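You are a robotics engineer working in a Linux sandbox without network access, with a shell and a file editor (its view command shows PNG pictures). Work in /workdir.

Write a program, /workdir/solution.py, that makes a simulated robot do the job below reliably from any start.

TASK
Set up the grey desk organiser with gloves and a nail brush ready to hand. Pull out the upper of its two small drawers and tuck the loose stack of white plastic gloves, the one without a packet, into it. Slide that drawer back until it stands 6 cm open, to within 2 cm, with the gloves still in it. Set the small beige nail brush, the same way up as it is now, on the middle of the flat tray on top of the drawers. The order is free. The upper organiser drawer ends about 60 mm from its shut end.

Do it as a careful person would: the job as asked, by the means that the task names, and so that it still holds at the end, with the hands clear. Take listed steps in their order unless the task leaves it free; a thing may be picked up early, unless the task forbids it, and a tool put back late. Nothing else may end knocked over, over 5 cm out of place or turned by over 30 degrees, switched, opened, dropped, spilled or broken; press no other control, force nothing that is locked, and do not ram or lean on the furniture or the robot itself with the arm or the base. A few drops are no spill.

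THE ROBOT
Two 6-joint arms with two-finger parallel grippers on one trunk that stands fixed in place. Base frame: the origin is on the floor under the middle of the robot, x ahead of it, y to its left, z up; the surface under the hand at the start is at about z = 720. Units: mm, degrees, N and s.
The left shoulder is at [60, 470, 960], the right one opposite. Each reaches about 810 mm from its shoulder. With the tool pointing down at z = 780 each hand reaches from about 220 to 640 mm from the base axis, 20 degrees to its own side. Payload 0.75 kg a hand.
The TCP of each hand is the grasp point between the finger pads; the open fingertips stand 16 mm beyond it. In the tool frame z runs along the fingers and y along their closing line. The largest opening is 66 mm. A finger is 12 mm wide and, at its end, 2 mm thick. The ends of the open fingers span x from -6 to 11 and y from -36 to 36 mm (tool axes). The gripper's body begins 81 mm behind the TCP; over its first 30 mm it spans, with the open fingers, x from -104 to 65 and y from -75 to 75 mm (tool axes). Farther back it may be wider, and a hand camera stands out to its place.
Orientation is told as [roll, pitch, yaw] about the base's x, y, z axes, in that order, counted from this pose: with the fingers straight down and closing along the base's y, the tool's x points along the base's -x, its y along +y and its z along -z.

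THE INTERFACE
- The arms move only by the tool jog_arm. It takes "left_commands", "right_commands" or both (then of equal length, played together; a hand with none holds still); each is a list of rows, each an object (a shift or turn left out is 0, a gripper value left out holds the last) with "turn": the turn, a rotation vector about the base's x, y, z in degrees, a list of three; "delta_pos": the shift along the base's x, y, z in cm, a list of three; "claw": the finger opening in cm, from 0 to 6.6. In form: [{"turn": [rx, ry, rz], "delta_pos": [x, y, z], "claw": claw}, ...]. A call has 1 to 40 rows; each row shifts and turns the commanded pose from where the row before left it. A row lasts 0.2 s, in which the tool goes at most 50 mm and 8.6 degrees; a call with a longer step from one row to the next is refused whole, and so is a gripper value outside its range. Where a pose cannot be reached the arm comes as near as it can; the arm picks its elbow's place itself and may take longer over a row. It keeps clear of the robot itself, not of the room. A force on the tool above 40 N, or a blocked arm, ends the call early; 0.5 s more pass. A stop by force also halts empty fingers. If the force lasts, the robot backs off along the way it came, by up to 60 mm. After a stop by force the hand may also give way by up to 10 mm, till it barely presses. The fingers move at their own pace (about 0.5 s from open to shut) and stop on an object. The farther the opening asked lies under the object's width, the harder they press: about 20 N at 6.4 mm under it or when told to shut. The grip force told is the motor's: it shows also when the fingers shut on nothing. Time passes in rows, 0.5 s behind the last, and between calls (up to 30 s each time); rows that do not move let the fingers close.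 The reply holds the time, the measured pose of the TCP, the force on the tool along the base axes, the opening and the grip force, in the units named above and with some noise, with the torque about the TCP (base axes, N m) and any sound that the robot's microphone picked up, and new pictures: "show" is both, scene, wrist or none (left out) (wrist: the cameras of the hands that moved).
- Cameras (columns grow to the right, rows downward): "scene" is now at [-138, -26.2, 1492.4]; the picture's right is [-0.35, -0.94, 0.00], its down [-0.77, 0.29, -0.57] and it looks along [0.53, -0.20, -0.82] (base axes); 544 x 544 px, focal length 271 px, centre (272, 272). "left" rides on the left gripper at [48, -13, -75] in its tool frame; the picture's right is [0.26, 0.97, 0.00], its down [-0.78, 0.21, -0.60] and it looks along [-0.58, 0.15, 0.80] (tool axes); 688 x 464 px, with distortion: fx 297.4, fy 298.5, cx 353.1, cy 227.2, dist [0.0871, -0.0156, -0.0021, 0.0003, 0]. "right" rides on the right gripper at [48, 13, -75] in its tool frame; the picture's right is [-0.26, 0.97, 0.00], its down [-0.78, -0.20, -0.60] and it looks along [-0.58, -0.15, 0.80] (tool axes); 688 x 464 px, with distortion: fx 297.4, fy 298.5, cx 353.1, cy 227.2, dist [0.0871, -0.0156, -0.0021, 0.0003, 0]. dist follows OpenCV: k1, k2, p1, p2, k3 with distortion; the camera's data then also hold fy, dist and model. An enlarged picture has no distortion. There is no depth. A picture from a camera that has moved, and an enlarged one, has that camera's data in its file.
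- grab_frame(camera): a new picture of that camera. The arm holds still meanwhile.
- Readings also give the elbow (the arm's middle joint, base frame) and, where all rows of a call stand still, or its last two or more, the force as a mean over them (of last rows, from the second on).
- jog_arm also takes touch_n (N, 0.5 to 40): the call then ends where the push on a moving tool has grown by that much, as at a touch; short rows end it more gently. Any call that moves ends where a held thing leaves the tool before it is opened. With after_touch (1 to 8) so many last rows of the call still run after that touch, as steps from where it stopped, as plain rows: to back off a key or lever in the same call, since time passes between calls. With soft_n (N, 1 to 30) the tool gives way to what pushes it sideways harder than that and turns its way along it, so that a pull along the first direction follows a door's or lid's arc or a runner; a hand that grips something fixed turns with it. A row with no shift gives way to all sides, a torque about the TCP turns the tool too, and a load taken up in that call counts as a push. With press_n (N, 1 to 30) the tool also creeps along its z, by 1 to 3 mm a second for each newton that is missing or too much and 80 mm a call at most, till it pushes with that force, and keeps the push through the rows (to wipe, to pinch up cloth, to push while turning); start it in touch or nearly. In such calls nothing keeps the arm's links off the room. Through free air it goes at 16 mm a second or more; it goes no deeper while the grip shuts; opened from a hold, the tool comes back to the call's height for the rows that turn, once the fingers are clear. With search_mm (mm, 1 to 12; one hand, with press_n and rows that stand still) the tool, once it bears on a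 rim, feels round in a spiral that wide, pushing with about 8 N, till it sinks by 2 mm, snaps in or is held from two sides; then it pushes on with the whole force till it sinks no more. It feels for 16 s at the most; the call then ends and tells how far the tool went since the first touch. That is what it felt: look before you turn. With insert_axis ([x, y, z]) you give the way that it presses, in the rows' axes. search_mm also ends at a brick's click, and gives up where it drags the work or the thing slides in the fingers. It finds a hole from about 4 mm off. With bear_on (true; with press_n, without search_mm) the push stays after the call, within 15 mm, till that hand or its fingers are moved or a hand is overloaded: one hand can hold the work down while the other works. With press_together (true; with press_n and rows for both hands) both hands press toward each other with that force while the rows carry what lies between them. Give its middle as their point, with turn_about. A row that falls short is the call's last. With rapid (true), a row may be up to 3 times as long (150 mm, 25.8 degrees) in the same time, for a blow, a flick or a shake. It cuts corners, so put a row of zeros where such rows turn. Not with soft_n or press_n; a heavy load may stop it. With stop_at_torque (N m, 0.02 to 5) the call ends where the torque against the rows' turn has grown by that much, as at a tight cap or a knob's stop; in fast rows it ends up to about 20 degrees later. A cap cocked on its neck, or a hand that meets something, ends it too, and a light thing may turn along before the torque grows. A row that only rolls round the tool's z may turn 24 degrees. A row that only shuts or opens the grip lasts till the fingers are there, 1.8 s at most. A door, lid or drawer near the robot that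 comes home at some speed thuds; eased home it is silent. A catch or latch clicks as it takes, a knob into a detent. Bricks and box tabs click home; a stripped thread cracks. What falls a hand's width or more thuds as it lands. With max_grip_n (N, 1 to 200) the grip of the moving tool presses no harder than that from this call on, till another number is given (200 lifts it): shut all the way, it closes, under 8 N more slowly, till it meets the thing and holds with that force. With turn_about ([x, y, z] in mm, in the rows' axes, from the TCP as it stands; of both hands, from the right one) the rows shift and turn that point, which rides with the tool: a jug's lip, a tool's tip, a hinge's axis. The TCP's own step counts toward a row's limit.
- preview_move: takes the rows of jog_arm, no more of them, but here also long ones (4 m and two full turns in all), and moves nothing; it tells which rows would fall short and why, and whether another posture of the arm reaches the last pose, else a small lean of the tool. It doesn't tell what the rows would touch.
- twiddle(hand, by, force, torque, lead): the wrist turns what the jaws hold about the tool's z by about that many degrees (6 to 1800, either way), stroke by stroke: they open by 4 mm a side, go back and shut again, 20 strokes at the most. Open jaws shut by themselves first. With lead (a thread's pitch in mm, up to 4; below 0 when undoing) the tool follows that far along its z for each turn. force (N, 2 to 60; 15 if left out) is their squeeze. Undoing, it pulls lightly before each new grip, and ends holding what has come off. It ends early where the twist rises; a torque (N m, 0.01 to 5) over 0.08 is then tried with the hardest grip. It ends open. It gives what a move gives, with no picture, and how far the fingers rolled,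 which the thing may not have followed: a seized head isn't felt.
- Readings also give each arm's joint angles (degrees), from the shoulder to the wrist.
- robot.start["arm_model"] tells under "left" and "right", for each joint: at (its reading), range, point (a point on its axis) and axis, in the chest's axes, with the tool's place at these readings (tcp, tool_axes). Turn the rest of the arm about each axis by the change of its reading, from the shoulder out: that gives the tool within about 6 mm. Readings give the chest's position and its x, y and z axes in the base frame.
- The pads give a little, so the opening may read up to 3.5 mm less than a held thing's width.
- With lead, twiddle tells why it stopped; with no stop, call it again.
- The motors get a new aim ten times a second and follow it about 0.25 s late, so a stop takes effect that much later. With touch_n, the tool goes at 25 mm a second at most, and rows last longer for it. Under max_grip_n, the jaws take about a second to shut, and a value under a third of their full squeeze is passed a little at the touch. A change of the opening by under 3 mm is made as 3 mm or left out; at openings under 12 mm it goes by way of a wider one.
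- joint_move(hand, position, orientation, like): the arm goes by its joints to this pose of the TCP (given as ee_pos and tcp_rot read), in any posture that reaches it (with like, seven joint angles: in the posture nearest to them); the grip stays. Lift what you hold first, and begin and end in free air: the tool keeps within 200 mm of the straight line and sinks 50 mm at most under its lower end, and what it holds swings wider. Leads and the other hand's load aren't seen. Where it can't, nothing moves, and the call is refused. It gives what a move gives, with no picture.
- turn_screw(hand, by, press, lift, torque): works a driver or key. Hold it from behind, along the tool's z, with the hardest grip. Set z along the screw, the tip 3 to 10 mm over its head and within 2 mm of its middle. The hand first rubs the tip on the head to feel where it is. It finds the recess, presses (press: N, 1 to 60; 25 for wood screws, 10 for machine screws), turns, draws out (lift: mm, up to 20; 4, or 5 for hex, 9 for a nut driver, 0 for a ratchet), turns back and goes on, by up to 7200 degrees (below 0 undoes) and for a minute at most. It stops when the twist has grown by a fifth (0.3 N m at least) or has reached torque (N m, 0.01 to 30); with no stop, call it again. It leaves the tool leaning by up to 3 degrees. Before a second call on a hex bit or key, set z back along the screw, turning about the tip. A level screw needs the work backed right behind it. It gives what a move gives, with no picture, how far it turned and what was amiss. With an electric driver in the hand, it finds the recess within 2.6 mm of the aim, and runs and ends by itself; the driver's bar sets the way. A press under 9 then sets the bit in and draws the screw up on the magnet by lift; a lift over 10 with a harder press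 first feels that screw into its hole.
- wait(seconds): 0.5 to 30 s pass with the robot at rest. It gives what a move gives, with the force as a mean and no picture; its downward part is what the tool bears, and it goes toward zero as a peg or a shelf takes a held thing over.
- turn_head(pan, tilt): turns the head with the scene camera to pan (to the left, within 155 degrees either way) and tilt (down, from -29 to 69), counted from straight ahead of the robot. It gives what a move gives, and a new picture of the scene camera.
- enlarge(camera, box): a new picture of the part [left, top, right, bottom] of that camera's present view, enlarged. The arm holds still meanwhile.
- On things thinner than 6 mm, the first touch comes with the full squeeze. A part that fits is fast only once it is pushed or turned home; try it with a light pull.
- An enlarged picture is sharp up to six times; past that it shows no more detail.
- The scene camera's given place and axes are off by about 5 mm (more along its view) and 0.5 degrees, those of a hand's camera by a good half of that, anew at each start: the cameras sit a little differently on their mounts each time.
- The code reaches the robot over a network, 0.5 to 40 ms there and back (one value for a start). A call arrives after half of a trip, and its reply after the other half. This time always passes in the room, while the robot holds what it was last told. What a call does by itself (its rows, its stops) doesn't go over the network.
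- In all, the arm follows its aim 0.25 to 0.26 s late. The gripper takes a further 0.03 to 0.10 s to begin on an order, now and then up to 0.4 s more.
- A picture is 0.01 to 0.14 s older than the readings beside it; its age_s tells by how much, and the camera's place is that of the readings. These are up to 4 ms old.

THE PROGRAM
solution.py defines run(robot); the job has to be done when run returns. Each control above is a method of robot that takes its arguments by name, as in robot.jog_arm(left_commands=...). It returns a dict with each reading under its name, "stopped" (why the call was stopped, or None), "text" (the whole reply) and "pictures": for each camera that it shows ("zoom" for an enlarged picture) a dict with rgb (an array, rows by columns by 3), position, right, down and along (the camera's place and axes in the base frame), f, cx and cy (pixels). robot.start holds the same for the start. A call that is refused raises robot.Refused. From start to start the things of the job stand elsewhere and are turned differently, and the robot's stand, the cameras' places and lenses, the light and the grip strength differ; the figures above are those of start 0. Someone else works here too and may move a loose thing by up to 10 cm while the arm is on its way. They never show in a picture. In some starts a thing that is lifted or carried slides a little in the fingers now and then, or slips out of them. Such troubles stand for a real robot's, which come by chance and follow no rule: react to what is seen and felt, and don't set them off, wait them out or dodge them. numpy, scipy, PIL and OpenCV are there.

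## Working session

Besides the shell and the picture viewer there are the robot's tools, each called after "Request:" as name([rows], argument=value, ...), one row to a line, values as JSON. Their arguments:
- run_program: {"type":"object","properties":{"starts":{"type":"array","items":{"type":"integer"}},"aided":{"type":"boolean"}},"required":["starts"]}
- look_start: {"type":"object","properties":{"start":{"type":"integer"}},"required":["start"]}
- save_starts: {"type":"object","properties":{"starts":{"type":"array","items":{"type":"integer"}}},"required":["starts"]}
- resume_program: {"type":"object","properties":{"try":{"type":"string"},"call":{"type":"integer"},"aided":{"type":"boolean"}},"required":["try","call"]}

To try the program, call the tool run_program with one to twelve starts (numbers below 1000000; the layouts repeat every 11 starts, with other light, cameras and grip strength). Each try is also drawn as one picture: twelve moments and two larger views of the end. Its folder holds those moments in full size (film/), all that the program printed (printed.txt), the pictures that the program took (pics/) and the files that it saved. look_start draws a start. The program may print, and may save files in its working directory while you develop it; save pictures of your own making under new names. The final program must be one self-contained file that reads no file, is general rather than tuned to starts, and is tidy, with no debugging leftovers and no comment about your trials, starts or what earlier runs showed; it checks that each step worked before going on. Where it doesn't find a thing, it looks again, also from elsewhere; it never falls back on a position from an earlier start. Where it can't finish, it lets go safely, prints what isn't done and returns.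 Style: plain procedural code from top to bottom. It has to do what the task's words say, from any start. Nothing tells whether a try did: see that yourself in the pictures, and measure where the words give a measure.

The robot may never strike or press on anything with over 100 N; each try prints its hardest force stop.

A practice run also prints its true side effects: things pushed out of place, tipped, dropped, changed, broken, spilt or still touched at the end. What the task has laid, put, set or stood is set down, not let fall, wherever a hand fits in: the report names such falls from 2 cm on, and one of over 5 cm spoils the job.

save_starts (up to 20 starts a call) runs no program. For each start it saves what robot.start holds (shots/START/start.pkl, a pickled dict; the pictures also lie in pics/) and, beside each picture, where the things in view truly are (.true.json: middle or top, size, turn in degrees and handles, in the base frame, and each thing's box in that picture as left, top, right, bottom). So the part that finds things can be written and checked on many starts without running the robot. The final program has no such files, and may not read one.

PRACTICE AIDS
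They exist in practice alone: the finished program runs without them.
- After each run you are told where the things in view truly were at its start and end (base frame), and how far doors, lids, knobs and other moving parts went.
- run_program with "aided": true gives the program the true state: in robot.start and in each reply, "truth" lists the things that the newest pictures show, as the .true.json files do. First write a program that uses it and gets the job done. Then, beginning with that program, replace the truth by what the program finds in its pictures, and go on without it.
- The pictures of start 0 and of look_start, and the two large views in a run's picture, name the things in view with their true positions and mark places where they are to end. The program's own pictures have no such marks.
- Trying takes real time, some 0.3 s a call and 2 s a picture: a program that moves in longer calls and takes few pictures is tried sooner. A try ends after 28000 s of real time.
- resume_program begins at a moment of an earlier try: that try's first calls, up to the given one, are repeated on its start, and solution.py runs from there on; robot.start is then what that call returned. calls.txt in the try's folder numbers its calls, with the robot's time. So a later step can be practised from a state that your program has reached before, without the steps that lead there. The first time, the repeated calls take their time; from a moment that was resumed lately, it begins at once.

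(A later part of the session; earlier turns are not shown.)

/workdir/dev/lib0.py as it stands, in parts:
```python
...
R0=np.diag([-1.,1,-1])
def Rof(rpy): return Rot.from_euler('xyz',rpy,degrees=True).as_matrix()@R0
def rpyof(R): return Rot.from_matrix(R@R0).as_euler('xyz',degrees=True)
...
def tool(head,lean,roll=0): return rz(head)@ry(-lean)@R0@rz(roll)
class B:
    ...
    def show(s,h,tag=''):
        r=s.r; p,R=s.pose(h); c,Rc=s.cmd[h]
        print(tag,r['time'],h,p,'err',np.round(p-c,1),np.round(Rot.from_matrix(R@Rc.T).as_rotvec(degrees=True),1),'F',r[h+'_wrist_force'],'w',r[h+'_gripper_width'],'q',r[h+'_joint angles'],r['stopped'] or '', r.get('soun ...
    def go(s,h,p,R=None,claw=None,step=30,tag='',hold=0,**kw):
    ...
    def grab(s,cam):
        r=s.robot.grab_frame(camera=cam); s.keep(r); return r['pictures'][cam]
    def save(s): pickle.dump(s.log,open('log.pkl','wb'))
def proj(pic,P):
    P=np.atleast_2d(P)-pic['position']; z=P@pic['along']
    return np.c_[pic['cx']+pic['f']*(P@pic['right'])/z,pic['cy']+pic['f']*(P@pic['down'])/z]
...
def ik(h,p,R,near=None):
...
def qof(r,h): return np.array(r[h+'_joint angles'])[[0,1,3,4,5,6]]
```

View /tmp/m.png

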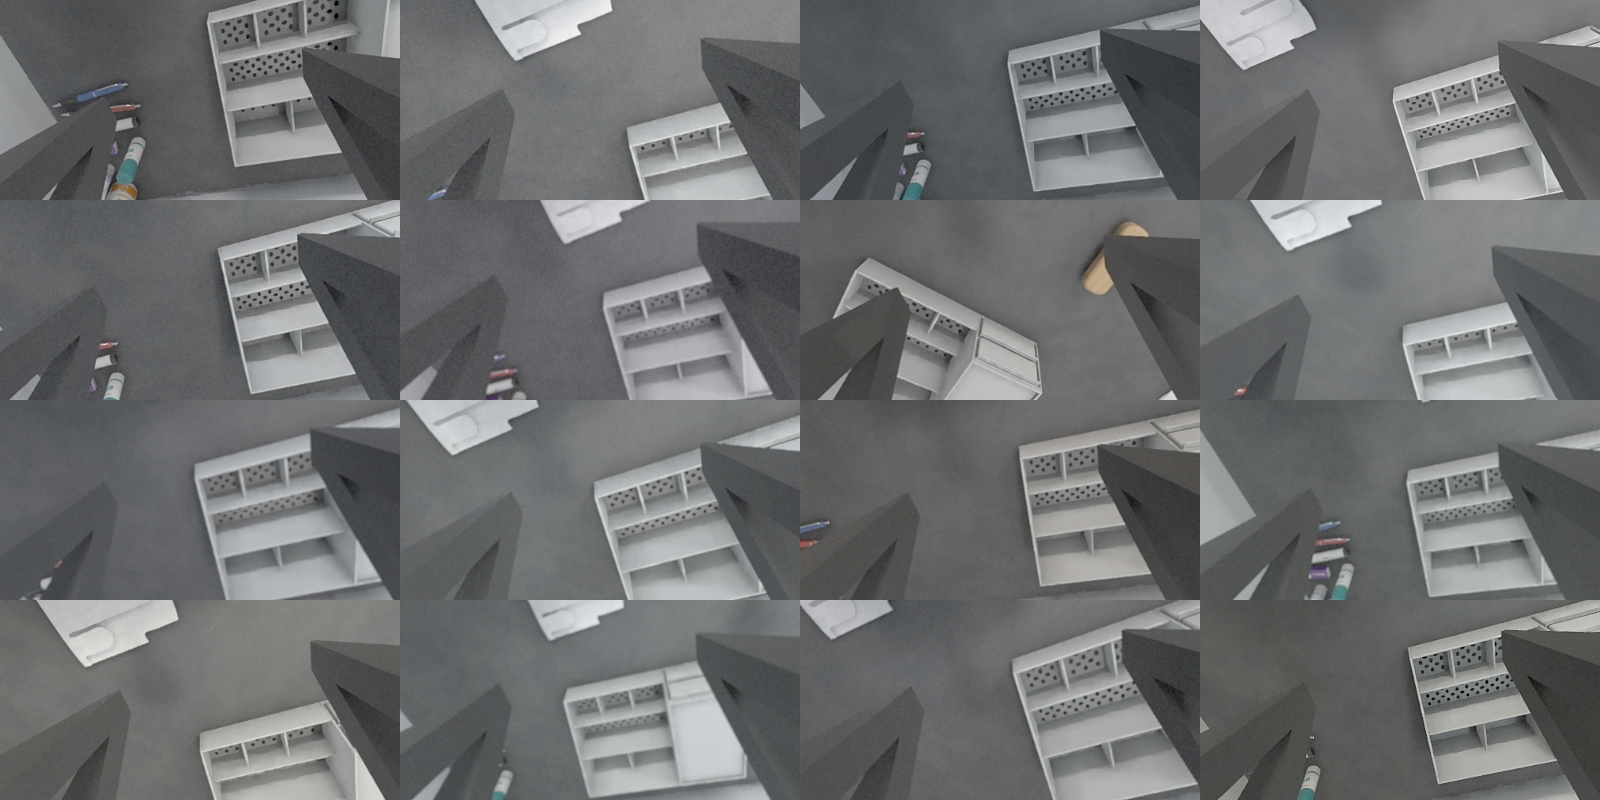

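```bash
cd /workdir; cat > dev/vis0.py <<'E'
import numpy as np, cv2
from scipy.spatial.transform import Rotation as Rot
from scipy.ndimage import map_coordinates
def unit(v): return v/np.linalg.norm(v,axis=-1,keepdims=True)
class View(dict): pass
def make_view(pic):
    rgb=pic['rgb']; K=np.array([[pic['f'],0,pic['cx']],[0,pic.get('fy',pic['f']),pic['cy']],[0,0,1.]])
    if 'dist' in pic and np.any(pic['dist']):
        rgb=cv2.undistort(rgb,K,np.array(pic['dist'],float))
    R=np.column_stack([pic['right'],pic['down'],pic['along']]); U,_,V=np.linalg.svd(R)
    return dict(rgb=rgb,grey=rgb.astype(np.float32).mean(2),K=K,R=U@V,C=np.array(pic['position'],float))
def project(K,R,C,P):
    X=(P-C)@R
    z=np.maximum(X[...,2:],1e-3)
    return X[...,:2]/z*[K[0,0],K[1,1]]+K[:2,2]
def rays(K,R,px):
    px=np.asarray(px,float)
    return np.concatenate([(px-K[:2,2])/[K[0,0],K[1,1]],np.ones(px.shape[:-1]+(1,))],-1)@R.T
PAR=dict(kn_u=17.,kn_w=55.5,rf_w=45.5,fw=45.,d1u=52.,d1w=52.,d2u=109.,d2w=81.,db=56.5,lip_u=-5.,lip_t=101.,lip_b=98.,dv=48.5,du=0.,rim_b=103.5,dz=50.5,tray=106.)
def model(op=0.,P=PAR):
    g=P
    o=-op
    boxes=[((0,-55,0),(184,-52,113)),((0,52,0),(184,55,113)),((181,-231,0),(184,55,113)),((0,-231,0),(184,55,3)),
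           ((0,-52,g['rim_b']),(184,52,g['tray'])),((0,-52,g['tray']),(3,52,113)),((0,-231,0),(3,-55,g['fw'])),
           ((g['d1u'],-228,0),(g['d1u']+2,-55,g['d1w'])),((g['d2u'],-228,0),(g['d2u']+2,-55,g['d2w'])),
           ((0,-231,0),(184,-228,g['rf_w'])),((g['kn_u'],-231,0),(184,-228,g['kn_w'])),((60,-231,0),(184,-228,70)),((100,-231,0),(184,-228,84)),((140,-231,0),(184,-228,98)),
           ((g['du']+o,-g['dv'],g['db']),(176+o,g['dv'],g['lip_t'])),((g['du'],-g['dv'],g['db']-g['dz']),(176,g['dv'],g['lip_t']-g['dz'])),
           ((g['lip_u']+o,-g['dv'],g['lip_b']),(1+o,g['dv'],g['lip_t'])),((g['lip_u'],-g['dv'],g['lip_b']-g['dz']),(1,g['dv'],g['lip_t']-g['dz']))]
    E=[((0,-231,0),(0,55,0)),((0,55,0),(184,55,0)),((0,-231,0),(184,-231,0)),((0,55,0),(0,55,113)),((0,-231,0),(0,-231,g['rf_w'])),
       ((0,55,113),(184,55,113)),((184,-231,113),(184,55,113)),((184,55,0),(184,55,113)),((184,-231,0),(184,-231,113)),
       ((0,-231,g['rf_w']),(g['kn_u'],-231,g['kn_w'])),((g['kn_u'],-231,g['kn_w']),(184,-231,113)),
       ((0,-55,113),(0,55,113)),((0,-55,113),(184,-55,113)),((0,-55,g['fw']),(0,-55,113)),
       ((3,-228,g['fw']),(3,-55,g['fw'])),((g['d1u']+2,-228,g['d1w']),(g['d1u']+2,-55,g['d1w'])),((g['d2u']+2,-228,g['d2w']),(g['d2u']+2,-55,g['d2w'])),
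       ((g['du']+o,-45,g['db']),(g['du']+o,45,g['db']))]
    return np.array(boxes,float),np.array(E,float)
def first_hit(boxes,C,D):
    inv=1/np.where(np.abs(D)<1e-9,1e-9,D)
    a=(boxes[None,:,0]-C)*inv[:,None]; b=(boxes[None,:,1]-C)*inv[:,None]
    near=np.minimum(a,b).max(2); far=np.maximum(a,b).min(2)
    return np.where((near<far)&(near>0),near,np.inf).min(1)
def samples(view,R,C,mdl,mask=None,spacing=7):
    boxes,E=mdl; K=view['K']; H,W=view['grey'].shape
    n=np.maximum(3,(np.linalg.norm(E[:,1]-E[:,0],axis=1)/1.0).astype(int))
    idx=np.repeat(np.arange(len(E)),n); t=np.concatenate([(np.arange(k)+.5)/k for k in n])
    P=E[idx,0]+t[:,None]*(E[idx,1]-E[idx,0]); T=unit(E[idx,1]-E[idx,0])
    px=project(K,R,C,P); d=project(K,R,C,P+.5*T)-px
    L=np.linalg.norm(d,axis=1)*2
    ok=((P-C)@R[:,2]>20)&(px[:,0]>6)&(px[:,0]<W-7)&(px[:,1]>6)&(px[:,1]<H-7)&(t*n[idx]>2)&((1-t)*n[idx]>2)
    cum=np.floor(np.cumsum(np.where(ok,np.minimum(L,spacing),0))/spacing); ok&=np.r_[True,np.diff(cum)>0]
    P,px,d,idx,t=P[ok],px[ok],d[ok],idx[ok],t[ok]
    N=unit(np.c_[-d[:,1],d[:,0]])
    dist=np.linalg.norm(P-C,axis=1)
    ok=first_hit(boxes,C,unit(P-C))>dist-1.0
    if mask is not None: ok&=~mask[px[:,1].astype(int),px[:,0].astype(int)]
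    P,px,N,idx,dist,t=P[ok],px[ok],N[ok],idx[ok],dist[ok],t[ok]
    pol=np.zeros(len(P))
    off=(2.0*K[0,0]/dist)[:,None]
    for s in(1,-1):
        D=unit(rays(K,R,px+s*off*N)); free=np.isinf(first_hit(boxes,C,D))
        G=C+D*(-C[2]/np.minimum(D[:,2],-1e-3))[:,None]
        pol-=s*(free&(G[:,0]<215)&(np.abs(G[:,1])<600))
    return P,N,pol,idx,t
def gradients(view,sigma):
    key=('grad',sigma)
    if key not in view:
        g=cv2.GaussianBlur(np.sqrt(view['grey']+4),(0,0),sigma)
        view[key]=(cv2.Sobel(g,cv2.CV_32F,1,0)*sigma/8,cv2.Sobel(g,cv2.CV_32F,0,1)*sigma/8)
    return view[key]
def lookup(img,px):
    sh=px.shape[:-1]
    return map_coordinates(img,[px[...,1].ravel(),px[...,0].ravel()],order=1,cval=0).reshape(sh)
def strength(view,sigma,px,N,pol):
    gx,gy=gradients(view,sigma); a,b=lookup(gx,px),lookup(gy,px)
    along=a*N[...,0]+b*N[...,1]; across=np.abs(b*N[...,0]-a*N[...,1])
    return np.where(pol==0,np.abs(along),along*pol)-1.5*across
def nearest_edges(view,sigma,px,N,pol,reach):
    s=np.arange(-reach,reach+.01,.5)
    S=strength(view,sigma,px[:,None]+s[None,:,None]*N[:,None],N[:,None],pol[:,None])
    peak=np.zeros_like(S,bool); peak[:,1:-1]=(S[:,1:-1]>=S[:,:-2])&(S[:,1:-1]>S[:,2:])&(S[:,1:-1]>0.06)
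    val=np.where(peak,S*np.exp(-.5*(s/(.6*reach))**2),0); k=np.clip(val.argmax(1),1,len(s)-2); i=np.arange(len(px))
    l,m,r=S[i,k-1],S[i,k],S[i,k+1]
    off=s[k]+.5*np.clip(.5*(l-r)/np.minimum(l-2*m+r,-1e-6),-1,1)
    return off,np.where(val.max(1)>0,np.clip(m/.6,0,1),0)
def coarse(view,R,C,mdl,mask,deg):
    K=view['K']; P,N,pol,idx,t=samples(view,R,C,mdl,mask,14)
    if len(P)<10: return R
    best=np.zeros(3)
    for span,step,sigma in((deg,1.,3.),(1.,.4,2.)):
        a=np.arange(-span,span+.01,step); c=np.arange(-span,span+.01,step*2 if span>1 else step)
        G=np.stack(np.meshgrid(a,a,c),-1).reshape(-1,3)+best
        Rs=R@Rot.from_rotvec(G,degrees=True).as_matrix()
        X=np.einsum('nj,kji->kni',P-C,Rs); px=X[...,:2]/np.maximum(X[...,2:],1)*[K[0,0],K[1,1]]+K[:2,2]
        S=np.clip(strength(view,sigma,px,N[None],pol[None]),0,np.where(pol==0,.35,.8))
        if mask is not None: S=np.where(mask[np.clip(px[...,1],0,mask.shape[0]-1).astype(int),np.clip(px[...,0],0,mask.shape[1]-1).astype(int)],.1,S)
        best=G[S.mean(1).argmax()]
    return R@Rot.from_rotvec(best,degrees=True).as_matrix()
def refine(view,R,C,mdl,mask=None,sched=((3.,14),(3.,10),(2.,7),(2.,5),(1.3,3),(1.3,3),(1.3,2)),prior=(15.,6.)):
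    K=view['K']; R0,C0=R,C
    for sigma,reach in sched:
        P,N,pol,idx,t=samples(view,R,C,mdl,mask)
        if len(P)<15: return R,C,dict(q=0,n=len(P))
        px=project(K,R,C,P); off,w=nearest_edges(view,sigma,px,N,pol,reach); tgt=(px*N).sum(1)+off
        for it in range(4):
            def res(x): return (project(K,Rot.from_rotvec(x[3:],degrees=True).as_matrix()@R,C+x[:3],P)*N).sum(1)-tgt
            r=res(np.zeros(6)); J=np.stack([(res(e*1e-3)-r)/1e-3 for e in np.eye(6)],1)
            W=w/(1+(r/(reach/4))**2)/(reach/2)**2
            pr=1/np.repeat(prior,3)**2; d0=np.r_[C-C0,Rot.from_matrix(R@R0.T).as_rotvec(degrees=True)]
            Hs=J.T@(J*W[:,None])+np.diag(pr)
            x=-np.linalg.solve(Hs,J.T@(W*r)+pr*d0)
            R=Rot.from_rotvec(x[3:],degrees=True).as_matrix()@R; C=C+x[:3]
    r=res(np.zeros(6)); good=(w>0)&(np.abs(r)<1.2)
    return R,C,dict(q=good.mean(),qs=good[pol!=0].mean() if (pol!=0).any() else 0,n=len(P),P=P,N=N,pol=pol,idx=idx,t=t,r=r,w=w,tgt=tgt,cov=np.linalg.inv(Hs))
def finger_mask(view,hand,Rt,pt,width):
    m=np.zeros(view['grey'].shape,np.uint8)
    for s in(1,-1):
        y=width/2
        pts=np.array([(x,s*(y+dy),z) for x,dy,z in((-9,-3,19),(10,-3,19),(-9,5,19),(10,5,19),(-16,-3,-45),(24,-3,-45),(-16,34,-45),(24,34,-45))])
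        px=project(view['K'],view['R'],view['C'],pt+pts@Rt.T)
        cv2.fillConvexPoly(m,cv2.convexHull(np.clip(px,-4000,4000).astype(np.int32)),1)
    return m>0
def draw(view,R,C,info=None,mdl=None,mask=None,g=.6):
    im=(255*(view['rgb'][...,::-1]/255.)**g).astype(np.uint8).copy()
    if mask is not None: im[mask,0]=120
    if info and 'P' in info:
        for p,r,w,pol in zip(project(view['K'],R,C,info['P']),info['r'],info['w'],info['pol']):
            cv2.circle(im,tuple(int(v) for v in np.round(p*8)),8,(0,0,255) if (w==0 or abs(r)>1.2) else ((0,255,0) if pol else (255,128,0)),-1,cv2.LINE_AA,3)
    return im
E
cat > solution.py <<'E'
import sys; sys.path.insert(0,'/workdir/dev')
from lib0 import *
def run(robot):
    b=B(robot)
    def jm(h,p,R,show=True):
        q=ik(h,p,R)
        sols=[s for s in (q,q+[0,0,0,180 if q[3]<0 else -180,-2*q[4],180 if q[5]<0 else -180]) if abs(s[3])<165 and -100<s[4]<120 and abs(s[5])<170]
        q=min(sols,key=lambda s:abs(s[3]))
        try:
            b.r=robot.joint_move(hand=h,position=list(map(float,p)),orientation=list(rpyof(R)),like=list(np.insert(q,2,0)))
        except robot.Refused as e:
            print('refused',p,e); return
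        b.cmd[h]=(np.array(p,float),R); b.show(h,'jm')
        if show: b.grab(h)
    b.go('left',[330,470,1050])
    h='right'
    for p,R in [([380,-163,950],tool(0,0)),([380,-163,950],tool(40,20)),([380,-250,900],tool(0,20)),([450,-200,950],tool(0,-10)),([400,-100,920],tool(-30,10)),
                ([380,-330,920],tool(40,20)),([400,-200,920],tool(40,40,90)),([400,-200,920],tool(40,40,-90)),([380,-200,900],tool(20,75,90))]:
        jm(h,p,R)
    b.go(h,[400,-180,840],tool(30,80,90)); b.grab(h)
    b.go(h,[410,-180,825],tool(30,85,90)); b.grab(h)
    for c in (4.5,2.5,1.4,0): b.go(h,[410,-180,825],claw=c,hold=2); b.grab(h)
    b.go(h,[380,-200,930],claw=6.6)
    for c in (6.6,4.5,2.5,1.4,0): b.go(h,[380,-200,930],claw=c,hold=2); b.grab(h)
    b.go(h,[380,-200,930],claw=6.6)
    jm(h,[380,-200,900],tool(30,75,-90))
    b.go(h,[410,-180,825],tool(30,85,-90)); b.grab(h)
    b.go(h,[380,-200,930])
    jm(h,[330,-470,1050],tool(0,0))
    h='left'
    for p,R in [([380,60,950],tool(-50,10)),([400,0,900],tool(-60,35)),([400,0,900],tool(-50,40,90)),([400,-50,900],tool(-45,75,90))]:
        jm(h,p,R)
    for c in (6.6,4.5,2.5,1.4,0): b.go(h,[400,0,950],tool(-10,75,90),claw=c,hold=2); b.grab(h)
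    b.save()
E
```

```text
(no output)
```

Request:
run_program(starts=[0,11])

```text
start 0: the program ran to its end; ended at 62 s after 68 calls; force stops 0; side effects: none; picture: runs/008_start0/film.png
truly, at the start (base frame, mm): upper organiser drawer middle [545.0, -163.0, 789.0], slid to 0.0 (shut 0.0, open 145.0); loose stack of plastic gloves middle [279.0, -293.0, 723.0], its own corners [[222.0, -226.0, 722.0], [219.0, -359.0, 723.0], [359.0, -349.0, 723.0], [339.0, -218.0, 722.0]], 100% lying open; upper drawer top [546.0, -163.0, 778.0], turned -90.0 degrees; nail brush middle [415.0, 83.0, 737.0], turned 172.0 degrees; top tray of the organiser top [550.0, -163.0, 826.0], turned -90.0 degrees; desk organiser middle [550.0, -251.0, 776.0], turned -90.0 degrees; lower organiser drawer middle [545.0, -163.0, 739.0], slid to 0.0 (shut 0.0, open 145.0); glue stick middle [650.0, -572.0, 768.0], turned -70.0 degrees; pen middle [538.0, -615.0, 725.0], turned -84.0 degrees
truly, at the end (base frame, mm): upper organiser drawer middle [545.0, -163.0, 789.0], slid to 0.0 (shut 0.0, open 145.0); loose stack of plastic gloves middle [279.0, -293.0, 723.0], its own corners [[222.0, -226.0, 722.0], [219.0, -359.0, 723.0], [359.0, -349.0, 723.0], [339.0, -218.0, 722.0]], 100% lying open; nail brush middle [415.0, 83.0, 737.0], turned 172.0 degrees; top tray of the organiser top [550.0, -163.0, 826.0], turned -90.0 degrees; lower organiser drawer middle [545.0, -163.0, 739.0], slid to 0.0 (shut 0.0, open 145.0); desk organiser middle [550.0, -251.0, 776.0], turned -90.0 degrees; pen middle [538.0, -615.0, 725.0], turned -84.0 degrees; pen middle [568.0, -610.0, 725.0], turned -94.0 degrees; glue stick middle [650.0, -572.0, 768.0], turned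 -70.0 degrees; marker pen middle [603.0, -620.0, 729.0], turned -87.0 degrees
truly, parts that move: upper organiser drawer slides from 0 (shut) to 145 (open) mm: 0 at the start, 0 to 0 on the way, 0 at the end; lower organiser drawer slides from 0 (shut) to 145 (open) mm: 0 at the start, 0 to 0 on the way, 0 at the end
ht [ 378.6 -199.9  916.2] err [ -1.4   0.1 -13.8] [-1.4  1.4 -0.2] F [4.3, 3.5, -14.6] w 25.1 q [49.5, 17.1, 0.0, 147.3, 21.0, -68.5, 83.9]  
 35.4 right [ 378.7 -199.9  918.2] err [ -1.3   0.1 -11.8] [-1.1  0.9 -0.2] F [5.1, 4.1, -4.1] w 14.0 q [49.5, 17.1, 0.0, 147.4, 21.0, -69.1, 84.0]  
 36.8 right [ 378.2 -199.7  918.2] err [ -1.8   0.3 -11.8] [-1.   0.9 -0.2] F [3.8, 3.8, -7.8] w 0.0 q [49.6, 17.1, 0.0, 147.4, 21.2, -69.1, 83.9]  
 38.0 right [ 378.1 -199.4  916.9] err [ -1.9   0.6 -13.1] [-1.1  1.3  0.1] F [3.3, 6.2, -13.9] w 65.5 q [49.5, 17.1, 0.0, 147.4, 20.7, -68.7, 84.2]  
jm 41.0 right [ 375.8 -203.6  885.6] err [ -4.2  -3.6 -14.4] [-1.3  1.5 -0. ] F [-4.1, -3.2, -11.1] w 65.5 q [48.8, 16.3, 0.0, 146.9, 21.6, -57.3, -96.8]  
 42.2 right [ 404.  -181.7  821.5] err [-6.  -1.7 -3.5] [-1.1  0.9  0.2] F [-4.5, -3.2, 10.6] w 65.5 q [47.6, 42.0, 0.0, 136.0, 17.6, -81.8, -91.1]  
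 43.6 right [ 379.3 -199.7  918.4] err [ -0.7   0.3 -11.6] [-1.1  1.  -0. ] F [6.5, 5.1, -13.4] w 65.5 q [49.3, 17.0, 0.0, 147.3, 20.7, -68.9, -96.0]  
jm 47.3 right [ 330.2 -468.9 1039. ] err [  0.2   1.1 -11. ] [-0.   2.   0.3] F [1.1, 0.5, -10.1] w 65.5 q [0.2, -15.3, 0.0, 110.3, 0.0, 87.0, -0.2]  
jm 49.1 left [377.5  64.5 943.1] err [-2.5  4.5 -6.9] [0.9 0.8 0.3] F [-11.7, 15.4, -2.5] w 66.0 q [52.0, 27.2, 0.0, 74.1, -0.3, 69.9, 2.4]  
jm 50.7 left [400.7   1.9 897. ] err [ 0.7  1.9 -3. ] [0.6 0.4 0. ] F [2.6, -2.5, 5.6] w 66.0 q [52.5, 29.1, 0.0, 86.9, 8.4, 30.4, -13.4]  
jm 52.3 left [399.8   2.7 882.9] err [ -0.2   2.7 -17.1] [1.5 1.5 0.7] F [6.8, -9.1, 0.0] w 66.0 q [55.2, 29.0, 0.0, 91.7, -9.5, 21.8, -76.5]  
jm 54.1 left [400.8 -50.2 896.4] err [ 0.8 -0.2 -3.6] [ 0.4  0.3 -0.1] F [3.1, -2.9, 5.1] w 66.0 q [61.9, 36.6, 0.0, 99.4, 30.3, -33.6, -111.5]  
 56.3 left [400.1   3.6 922.6] err [  0.1   3.6 -27.4] [ 2.9  1.3 -0.1] F [-0.8, 5.2, -5.5] w 66.0 q [70.9, 36.3, 0.0, 92.0, 86.2, -57.6, -147.6]  
 57.7 left [400.1   3.7 923.4] err [  0.1   3.7 -26.6] [2.9 1.3 0. ] F [-0.6, 4.3, -5.9] w 45.1 q [70.9, 36.3, 0.0, 91.9, 86.4, -57.6, -147.8]  
 59.0 left [400.3   3.4 924.8] err [  0.3   3.4 -25.2] [2.6 1.2 0.1] F [-0.6, 6.0, -5.9] w 25.1 q [70.9, 36.2, 0.0, 91.8, 86.2, -57.8, -147.6]  
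 60.4 left [400.2   3.1 925.5] err [  0.2   3.1 -24.5] [2.5 1.1 0.1] F [-0.1, 5.4, -4.6] w 14.0 q [70.9, 36.2, 0.0, 91.7, 86.2, -57.8, -147.6]  
 61.8 left [400.2   3.  926. ] err [  0.2   3.  -24. ] [2.3 1.1 0.2] F [2.3, -2.4, -4.4] w 0.0 q [70.9, 36.2, 0.0, 91.7, 86.2, -57.8, -147.4]

start 11: the program ran to its end; ended at 61 s after 68 calls; force stops 0; side effects: none; picture: runs/008_start11/film.png
truly, at the start (base frame, mm): upper organiser drawer middle [545.0, -163.0, 789.0], slid to 0.0 (shut 0.0, open 145.0); loose stack of plastic gloves middle [279.0, -293.0, 723.0], its own corners [[222.0, -226.0, 722.0], [220.0, -359.0, 723.0], [359.0, -349.0, 723.0], [339.0, -218.0, 722.0]], 100% lying open; nail brush middle [415.0, 83.0, 737.0], turned 172.0 degrees; top tray of the organiser top [550.0, -163.0, 826.0], turned -90.0 degrees; lower organiser drawer middle [545.0, -163.0, 739.0], slid to 0.0 (shut 0.0, open 145.0); desk organiser middle [550.0, -251.0, 776.0], turned -90.0 degrees
truly, at the end (base frame, mm): upper organiser drawer middle [545.0, -163.0, 789.0], slid to 0.0 (shut 0.0, open 145.0); loose stack of plastic gloves middle [279.0, -293.0, 723.0], its own corners [[222.0, -226.0, 722.0], [220.0, -359.0, 723.0], [359.0, -349.0, 723.0], [339.0, -218.0, 722.0]], 100% lying open; nail brush middle [415.0, 83.0, 737.0], turned 172.0 degrees; top tray of the organiser top [550.0, -163.0, 826.0], turned -90.0 degrees; lower organiser drawer middle [545.0, -163.0, 739.0], slid to 0.0 (shut 0.0, open 145.0); desk organiser middle [550.0, -251.0, 776.0], turned -90.0 degrees; pen middle [538.0, -615.0, 725.0], turned -84.0 degrees; pen middle [568.0, -610.0, 725.0], turned -94.0 degrees; glue stick middle [650.0, -572.0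, 768.0], turned -70.0 degrees; marker pen middle [603.0, -620.0, 729.0], turned -87.0 degrees
truly, parts that move: upper organiser drawer slides from 0 (shut) to 145 (open) mm: 0 at the start, 0 to 0 on the way, 0 at the end; lower organiser drawer slides from 0 (shut) to 145 (open) mm: 0 at the start, 0 to 0 on the way, 0 at the end
ght [ 380.2 -200.9  916.4] err [  0.2  -0.9 -13.6] [-1.4  1.4 -0.1] F [3.4, 3.8, -13.6] w 24.9 q [49.0, 17.1, 0.0, 147.3, 20.5, -68.4, 83.9]  
 34.6 right [ 379.9 -201.1  917.5] err [ -0.1  -1.1 -12.5] [-1.2  1.1 -0.1] F [5.6, 4.3, -7.9] w 13.9 q [49.0, 17.0, 0.0, 147.3, 20.5, -68.7, 84.0]  
 36.1 right [ 379.7 -201.2  917. ] err [ -0.3  -1.2 -13. ] [-1.3  1.3 -0.1] F [3.9, 3.0, -14.2] w 0.0 q [49.0, 16.9, 0.0, 147.4, 20.6, -68.4, 83.9]  
 37.3 right [ 379.8 -201.6  917. ] err [ -0.2  -1.6 -13. ] [-1.3  1.3 -0.3] F [3.5, 0.8, -8.9] w 66.0 q [49.1, 16.9, 0.0, 147.4, 20.8, -68.4, 83.9]  
jm 40.3 right [ 376.2 -203.9  884.3] err [ -3.8  -3.9 -15.7] [-1.4  1.6 -0.2] F [-2.4, -2.3, -12.5] w 66.0 q [48.8, 16.5, 0.0, 146.9, 21.8, -57.4, -96.9]  
 41.4 right [ 405.7 -186.   823.5] err [-4.3 -6.  -1.5] [-1.1  0.7 -0.1] F [-5.3, -3.7, 11.0] w 66.0 q [46.9, 41.6, 0.0, 136.5, 17.1, -82.0, -91.2]  
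 42.8 right [ 383.3 -201.2  919.5] err [  3.3  -1.2 -10.5] [-1.2  0.9 -0.2] F [6.7, 6.1, -12.7] w 66.0 q [48.4, 16.9, 0.0, 147.0, 20.1, -68.4, -96.2]  
jm 46.5 right [ 330.1 -468.3 1038.1] err [  0.1   1.7 -11.9] [0.1 2.  0.3] F [1.7, 1.0, -9.3] w 66.0 q [0.3, -15.3, 0.0, 110.5, 0.1, 86.8, 0.0]  
jm 48.2 left [378.1  64.9 943.2] err [-1.9  4.9 -6.8] [ 1.  1. -0.] F [-10.0, 15.7, -2.3] w 66.0 q [51.9, 27.4, 0.0, 73.9, -0.1, 70.2, 1.9]  
jm 49.8 left [400.9   1.8 897. ] err [ 0.9  1.8 -3. ] [0.5 0.3 0.3] F [2.9, -1.7, 6.7] w 66.0 q [52.6, 29.0, 0.0, 87.0, 8.1, 30.1, -13.0]  
jm 51.3 left [400.    3.1 882.3] err [  0.    3.1 -17.7] [1.3 1.2 0.6] F [8.9, -11.1, -0.7] w 66.0 q [55.1, 28.9, 0.0, 92.0, -9.6, 21.3, -76.5]  
jm 53.1 left [400.3 -50.2 896.4] err [ 0.3 -0.2 -3.6] [ 0.3  0.4 -0.3] F [4.1, -1.9, 5.2] w 66.0 q [61.9, 36.5, 0.0, 99.5, 29.8, -33.5, -110.9]  
 55.2 left [400.6   4.5 922.4] err [  0.6   4.5 -27.6] [ 2.9  1.3 -0.1] F [0.6, 3.8, -7.5] w 66.0 q [70.8, 36.3, 0.0, 92.1, 86.1, -57.5, -147.6]  
 56.6 left [400.5   4.4 922.8] err [  0.5   4.4 -27.2] [2.8 1.4 0. ] F [1.3, -1.3, -8.2] w 45.1 q [70.8, 36.2, 0.0, 92.1, 86.3, -57.5, -147.6]  
 57.9 left [400.3   3.9 923.7] err [  0.3   3.9 -26.3] [ 3.   1.4 -0.1] F [-1.0, 3.5, -5.9] w 25.1 q [70.8, 36.2, 0.0, 91.9, 86.4, -57.5, -147.9]  
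 59.2 left [400.3   3.5 924.5] err [  0.3   3.5 -25.5] [2.8 1.3 0. ] F [2.2, -0.6, -5.8] w 14.1 q [70.8, 36.1, 0.0, 91.9, 86.4, -57.5, -147.8]  
 60.6 left [400.4   3.5 925. ] err [  0.4   3.5 -25. ] [2.7 1.3 0. ] F [2.3, -2.2, -6.2] w 0.0 q [70.8, 36.1, 0.0, 91.9, 86.4, -57.6, -147.8]
```

```bash
cd /workdir; cat > dev/fit1.py <<'E'
import sys,time; sys.path.insert(0,'/workdir/dev')
from lib0 import *; from vis0 import *
np.set_printoptions(suppress=True,linewidth=200)
run=sys.argv[1]
log=pickle.load(open(f'runs/{run}/log.pkl','rb'))
O=np.array([458,-163,720.]); mdl=model(); ims=[]; out=[]
for r in log:
    for h,pic in r.get('pictures',{}).items():
        if h not in('left','right'): continue
        if h+'_ee_pos' not in r: r={**last,**r}
        w=r[h+'_gripper_width']
        if w<60: continue
        v=make_view(pic); pt=np.array(r[h+'_ee_pos']);Rt=Rof(r[h+'_tcp_rot'])
        m=finger_mask(v,h,Rt,pt,w); t0=time.time()
        R=coarse(v,v['R'],v['C']-O,mdl,m,8)
        R,C,info=refine(v,R,v['C']-O,mdl,m)
        D=R@v['R'].T; tip=pt+16*Rt[:,2]; tt=C+O+D@(tip-v['C'])
        rv=Rot.from_matrix(D).as_rotvec(degrees=True)
        print(len(ims),h,qof(r,h),'q %.2f %.2f n %d'%(info['q'],info.get('qs',0),info['n']),'rot',rv.round(1),'tool',(Rt.T@rv).round(1),'tip',(tt-tip).round(1),'%.1fs'%(time.time()-t0))
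        ims.append(cv2.resize(draw(v,R,C,info,mask=m),None,fx=.6,fy=.6,interpolation=cv2.INTER_AREA)); out.append((h,v,m,R,C,r,info['q']))
    if 'left_ee_pos' in r: last=r
while len(ims)%4: ims.append(ims[0]*0)
cv2.imwrite('/tmp/m.png',np.vstack([np.hstack(ims[i:i+4]) for i in range(0,len(ims),4)]))
pickle.dump(out,open(f'/tmp/{run}.pkl','wb'))
E
python3 dev/fit1.py 008_start11;python3 dev/fit1.py 008_start0
```

```text
0 right [ 30.1 -14.3  98.1   0.   96.8  30. ] q 0.71 0.74 n 237 rot [-3.8 -0.1  1.5] tool [ 3.8 -0.1 -1.4] tip [ 2.4  1.7 13. ] 0.3s
1 right [ 30.1 -14.3  98.1   0.   96.8  30. ] q 0.69 0.96 n 269 rot [-3.2 -0.5  1.2] tool [ 3.2 -0.5 -1.2] tip [-0.1 -1.3  7.3] 0.2s
2 right [ 30.1 -14.3  98.1   0.   96.8  30. ] q 0.56 0.84 n 307 rot [-3.7  1.3  1.5] tool [ 3.7  1.3 -1.5] tip [ 9.3  6.3 11.4] 0.2s
3 right [ 30.1 -14.3  98.1   0.   96.8  30. ] q 0.66 0.60 n 286 rot [-3.4  0.1  1.8] tool [ 3.4  0.1 -1.8] tip [ 0.3 -1.5 11.8] 0.2s
4 right [ 30.1 -14.3  98.1   0.   96.8  30. ] q 0.64 0.59 n 254 rot [-3.4 -0.3  1.1] tool [ 3.4 -0.3 -1.1] tip [ 3.9  3.  16.3] 0.2s
5 right [ 30.1 -14.3  98.1   0.   96.8  30. ] q 0.62 0.90 n 259 rot [1.  3.  4.9] tool [-1.  3. -5.] tip [ 13.1 -27.3   2.7] 0.2s
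6 right [ 30.1 -14.3  98.1   0.   96.8  30. ] q 0.63 0.49 n 281 rot [-3.3  4.5  2. ] tool [ 3.3  4.5 -2. ] tip [22.9  9.5 17.7] 0.2s
7 right [ 30.1 -14.3  98.1   0.   96.8  30. ] q 0.74 0.86 n 99 rot [-2.3  1.2  2.9] tool [ 2.3  1.2 -2.9] tip [14.3 11.1 -5.8] 0.1s
8 right [ 30.1 -14.3  98.1   0.   96.8  30. ] q 0.76 0.62 n 275 rot [-1.1  2.2  4.2] tool [ 1.1  2.2 -4.2] tip [10.5  8.1  2.4] 0.3s
9 right [ 49.   34.8 138.9  19.7 -72.8  87.4] q 0.69 1.00 n 242 rot [-1.7  2.5  3.1] tool [ 2.9  3.  -0.8] tip [-7.9  9.7 -5.4] 0.2s
10 right [ 47.4  42.3 135.6  17.3 -81.6  89.1] q 0.43 0.42 n 243 rot [1.2 2.6 6.1] tool [1.6 6.3 1.6] tip [-14.7   7.2   0.4] 0.2s
11 right [ 48.8  17.3 147.2  20.  -69.   84.5] q 0.65 0.70 n 184 rot [-1.8  1.6  2.2] tool [ 2.3  2.1 -1. ] tip [-6.4 11.7 -9.1] 0.2s
12 right [ 49.1  16.9 147.4  20.8 -68.4  83.9] q 0.85 0.81 n 86 rot [-2.   2.   3.3] tool [ 2.8  3.2 -1.1] tip [ 0.1 14.4 -7.1] 0.1s
13 right [ 46.9  41.6 136.5  17.1 -82.  -91.2] q 0.87 0.68 n 83 rot [-1.4  4.5  3.2] tool [-4.5 -3.4  0.7] tip [ 0.7 12.7 -5.8] 0.1s
14 right [ 48.4  16.9 147.   20.1 -68.4 -96.2] q 0.44 0.66 n 208 rot [-3.   2.6  1. ] tool [-3.8 -0.8 -1.4] tip [-14.9  -4.4 -11.3] 0.2s
15 left [ -0.5 -16.1 107.9   0.5  89.2  -0.5] q 0.64 0.72 n 173 rot [ 0.1 -4.6 -2.7] tool [-0.2 -4.5  2.8] tip [10.7 -8.8 -0.8] 0.2s
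16 left [ -0.5 -16.1 107.9   0.5  89.2  -0.5] q 0.61 0.87 n 180 rot [-3.  -3.5 -4.4] tool [ 2.9 -3.5  4.4] tip [ 20.7  16.4 -19.7] 0.1s
17 left [ -0.5 -16.1 107.9   0.5  89.2  -0.5] q 0.63 0.82 n 171 rot [-3.  -3.4 -5.1] tool [ 3.  -3.3  5.2] tip [ 22.4  13.4 -20.2] 0.2s
18 left [ -0.5 -16.1 107.9   0.5  89.2  -0.5] q 0.58 0.71 n 144 rot [-1.2 -3.7 -4.2] tool [ 1.2 -3.6  4.2] tip [4.1 4.6 8.2] 0.2s
19 left [  70.8   36.3   92.1   86.1  -57.5 -147.6] q 0.72 0.86 n 106 rot [ 2.2 -4.1 -0.9] tool [-3.7  0.1  2.9] tip [-15.1  -9.1  17.4] 0.1s
0 right [17.6  0.7 86.5 -0.1 93.3 17.4] q 0.70 0.77 n 243 rot [-3.4  0.   1.1] tool [ 3.4  0.  -1.1] tip [2.7 2.  7.7] 0.2s
1 right [17.6  0.7 86.5 -0.1 93.3 17.4] q 0.68 0.93 n 271 rot [-2.8 -0.   1.1] tool [ 2.8 -0.  -1.1] tip [ 2.8 -0.2  2.6] 0.2s
2 right [17.6  0.7 86.5 -0.1 93.3 17.4] q 0.60 0.81 n 304 rot [-3.9  1.   1. ] tool [ 3.9  1.  -0.9] tip [ 5.3 14.   9.2] 0.2s
3 right [17.6  0.7 86.5 -0.1 93.3 17.4] q 0.64 0.58 n 292 rot [-3.2  0.1  1.4] tool [ 3.2  0.1 -1.3] tip [-0.8  0.3  6.7] 0.3s
4 right [17.6  0.7 86.5 -0.1 93.3 17.4] q 0.65 0.66 n 257 rot [-3.  -0.5  0.7] tool [ 3.  -0.5 -0.7] tip [ 3.   2.6 11.4] 0.2s
5 right [17.6  0.7 86.5 -0.1 93.3 17.4] q 0.66 0.87 n 263 rot [1.4 3.7 4.4] tool [-1.3  3.7 -4.4] tip [ 17.  -16.3  -9. ] 0.2s
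6 right [17.6  0.7 86.5 -0.1 93.3 17.4] q 0.64 0.52 n 286 rot [-2.8  4.3  1.9] tool [ 2.8  4.3 -1.9] tip [23.4 13.1  5.2] 0.3s
7 right [17.6  0.7 86.5 -0.1 93.3 17.4] q 0.71 0.81 n 103 rot [-3.5  0.8  1.7] tool [ 3.5  0.8 -1.7] tip [ 7.3 15.1 -1.2] 0.1s
8 right [17.6  0.7 86.5 -0.1 93.3 17.4] q 0.75 0.64 n 279 rot [-0.7  2.1  4. ] tool [ 0.8  2.1 -4. ] tip [16.6 17.  -3.8] 0.3s
9 right [ 49.   34.7 138.6  19.7 -72.4  87.2] q 0.59 1.00 n 239 rot [-1.5  2.4  3.1] tool [ 2.8  3.  -0.7] tip [-2.7 14.2 -7.1] 0.3s
10 right [ 47.3  41.9 135.5  17.3 -80.9  88.8] q 0.53 1.00 n 249 rot [-0.9  1.   3.4] tool [ 1.3  3.4 -0.6] tip [-3.7 13.8 -9.1] 0.3s
11 right [ 49.2  17.3 147.3  20.5 -69.   84.6] q 0.71 0.86 n 186 rot [-1.3  1.1  2.5] tool [ 1.7  2.5 -0.9] tip [ -1.9  14.8 -10.6] 0.2s
12 right [ 49.5  17.1 147.4  20.7 -68.7  84.2] q 0.76 0.81 n 85 rot [-2.8  3.1  2. ] tool [ 4.1  1.9 -1.1] tip [-2.7 11.7  4.3] 0.1s
13 right [ 47.6  42.  136.   17.6 -81.8 -91.1] q 0.89 0.92 n 84 rot [-1.8  0.9  2.5] tool [-1.6 -2.4 -1.4] tip [-3.8  3.2 -7. ] 0.1s
14 right [ 49.3  17.  147.3  20.7 -68.9 -96. ] q 0.49 0.73 n 209 rot [-2.7  2.7  0.7] tool [-3.6 -0.6 -1. ] tip [-14.4  -4.1 -15.2] 0.1s
15 left [ -0.4 -16.4 108.    0.4  89.4  -0.4] q 0.69 0.69 n 176 rot [ 0.3 -4.7 -3. ] tool [-0.4 -4.7  3. ] tip [ 12.3 -11.2  -1.2] 0.1s
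16 left [ -0.4 -16.4 108.    0.4  89.4  -0.4] q 0.61 0.83 n 183 rot [-2.7 -4.  -4.3] tool [ 2.7 -3.9  4.4] tip [ 19.   12.6 -19.2] 0.1s
17 left [ -0.4 -16.4 108.    0.4  89.4  -0.4] q 0.65 0.82 n 171 rot [-3.3 -3.7 -5.3] tool [ 3.2 -3.7  5.4] tip [ 21.7  12.6 -25.7] 0.2s
18 left [ -0.4 -16.4 108.    0.4  89.4  -0.4] q 0.51 0.71 n 144 rot [-4.  -3.4 -5.4] tool [ 3.9 -3.3  5.5] tip [ 23.2   6.3 -26.1] 0.2s
19 left [  70.9   36.3   92.    86.2  -57.6 -147.6] q 0.66 0.69 n 109 rot [ 2.4 -3.6 -2.5] tool [-3.3 -1.4  3.5] tip [-2.6 -6.8 18.2] 0.1s
```

View /tmp/m.png

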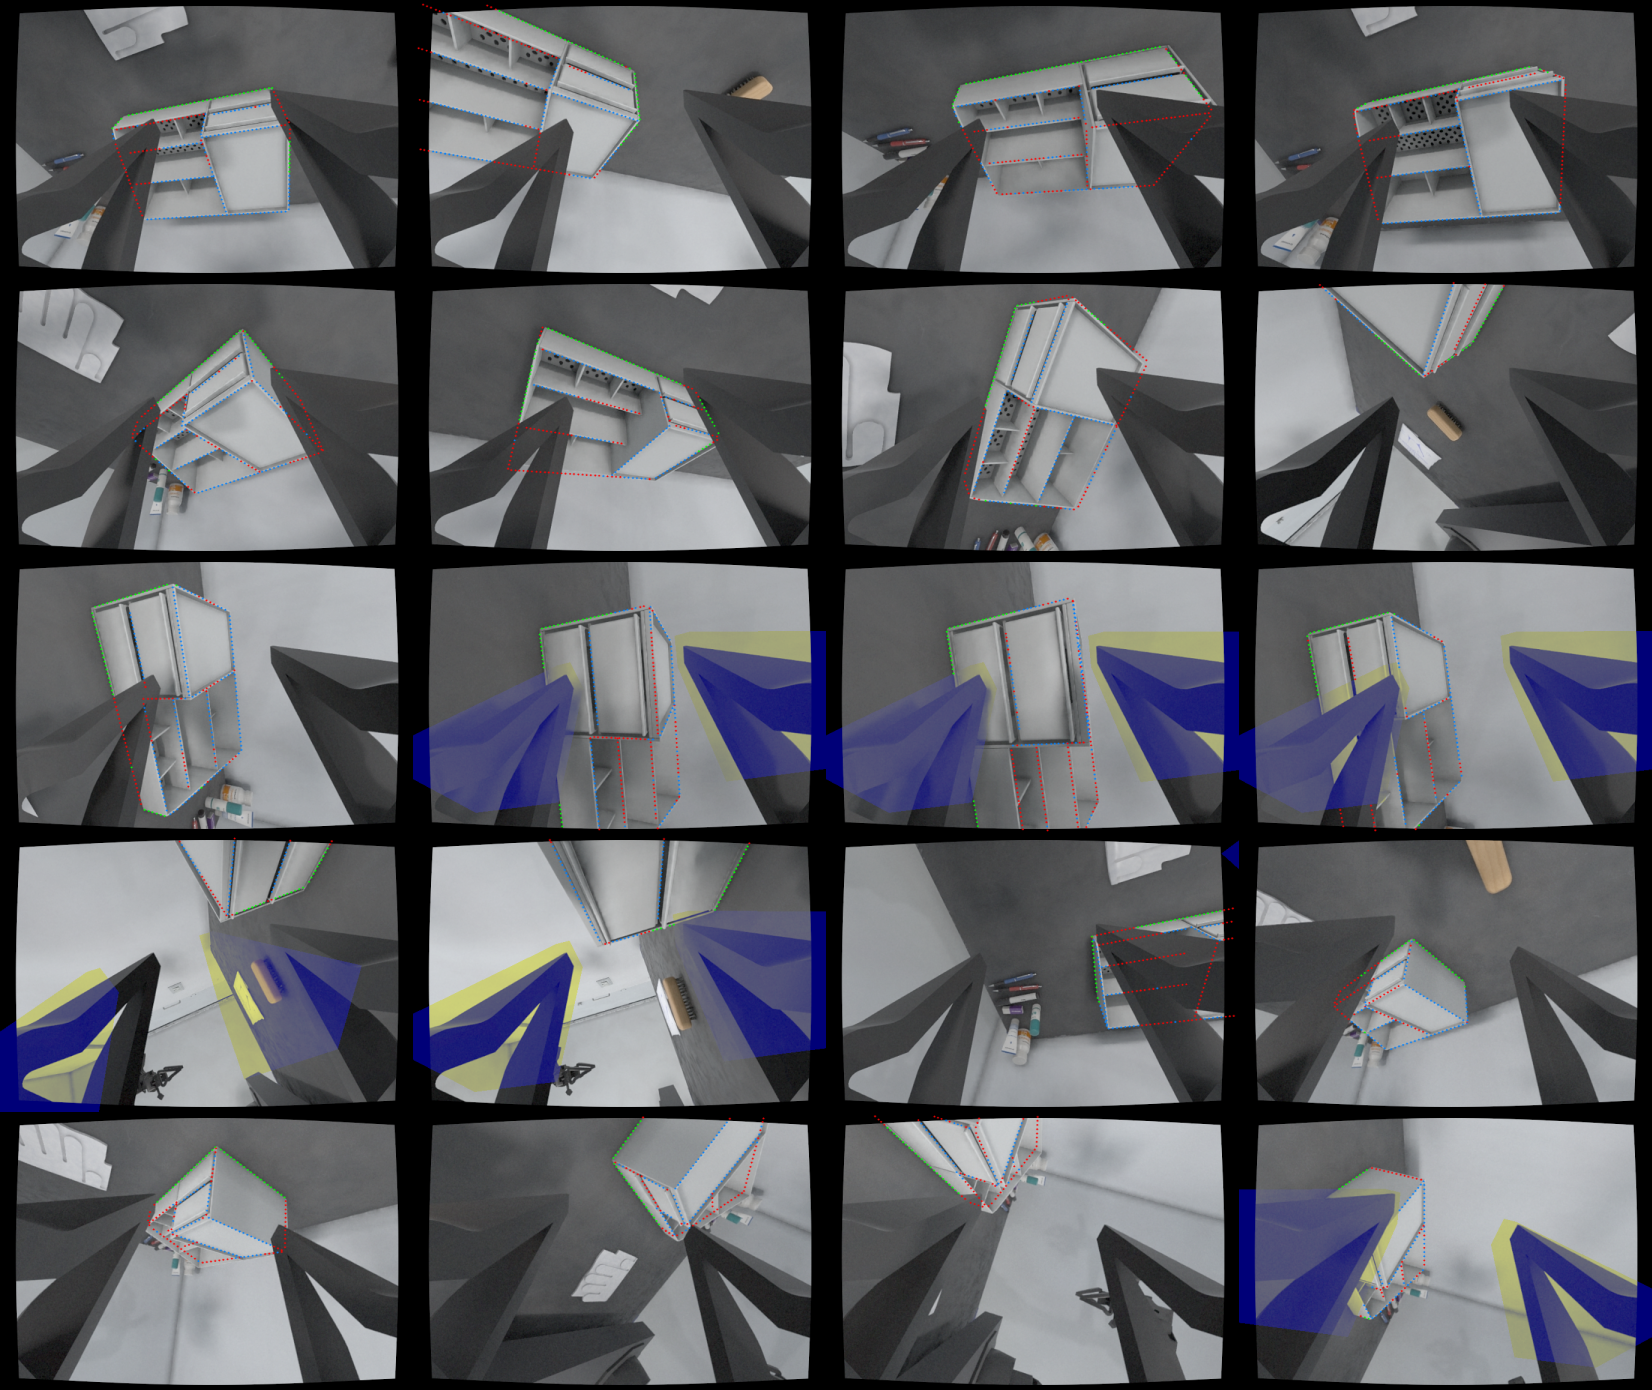

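```bash
cd /workdir; cat > /tmp/a.py <<'E'
import sys; sys.path.insert(0,'/workdir/dev')
from lib0 import *; from vis0 import *
log=pickle.load(open('runs/008_start0/log.pkl','rb'))
ims=[]
for r in log:
    if 'left_ee_pos' in r: last=r
    for h,pic in r.get('pictures',{}).items():
        if h=='left' and last['time']>55:
            v=make_view(pic); im=(255*(v['rgb']/255.)**.6).astype(np.uint8)[100:,:,::-1].copy()
            cv2.putText(im,str(last['left_gripper_width']),(30,20),0,.6,(0,0,255),2); ims.append(im); pickle.dump((v,last),open('/tmp/f%d.pkl'%len(ims),'wb'))
print(list(r.keys()))
cv2.imwrite('/tmp/m.png',np.vstack([np.hstack(ims[0:2]),np.hstack(ims[2:4])]))
E
python3 /tmp/a.py
```

```text
['stopped', 'text', 'taken', 'pictures']
```

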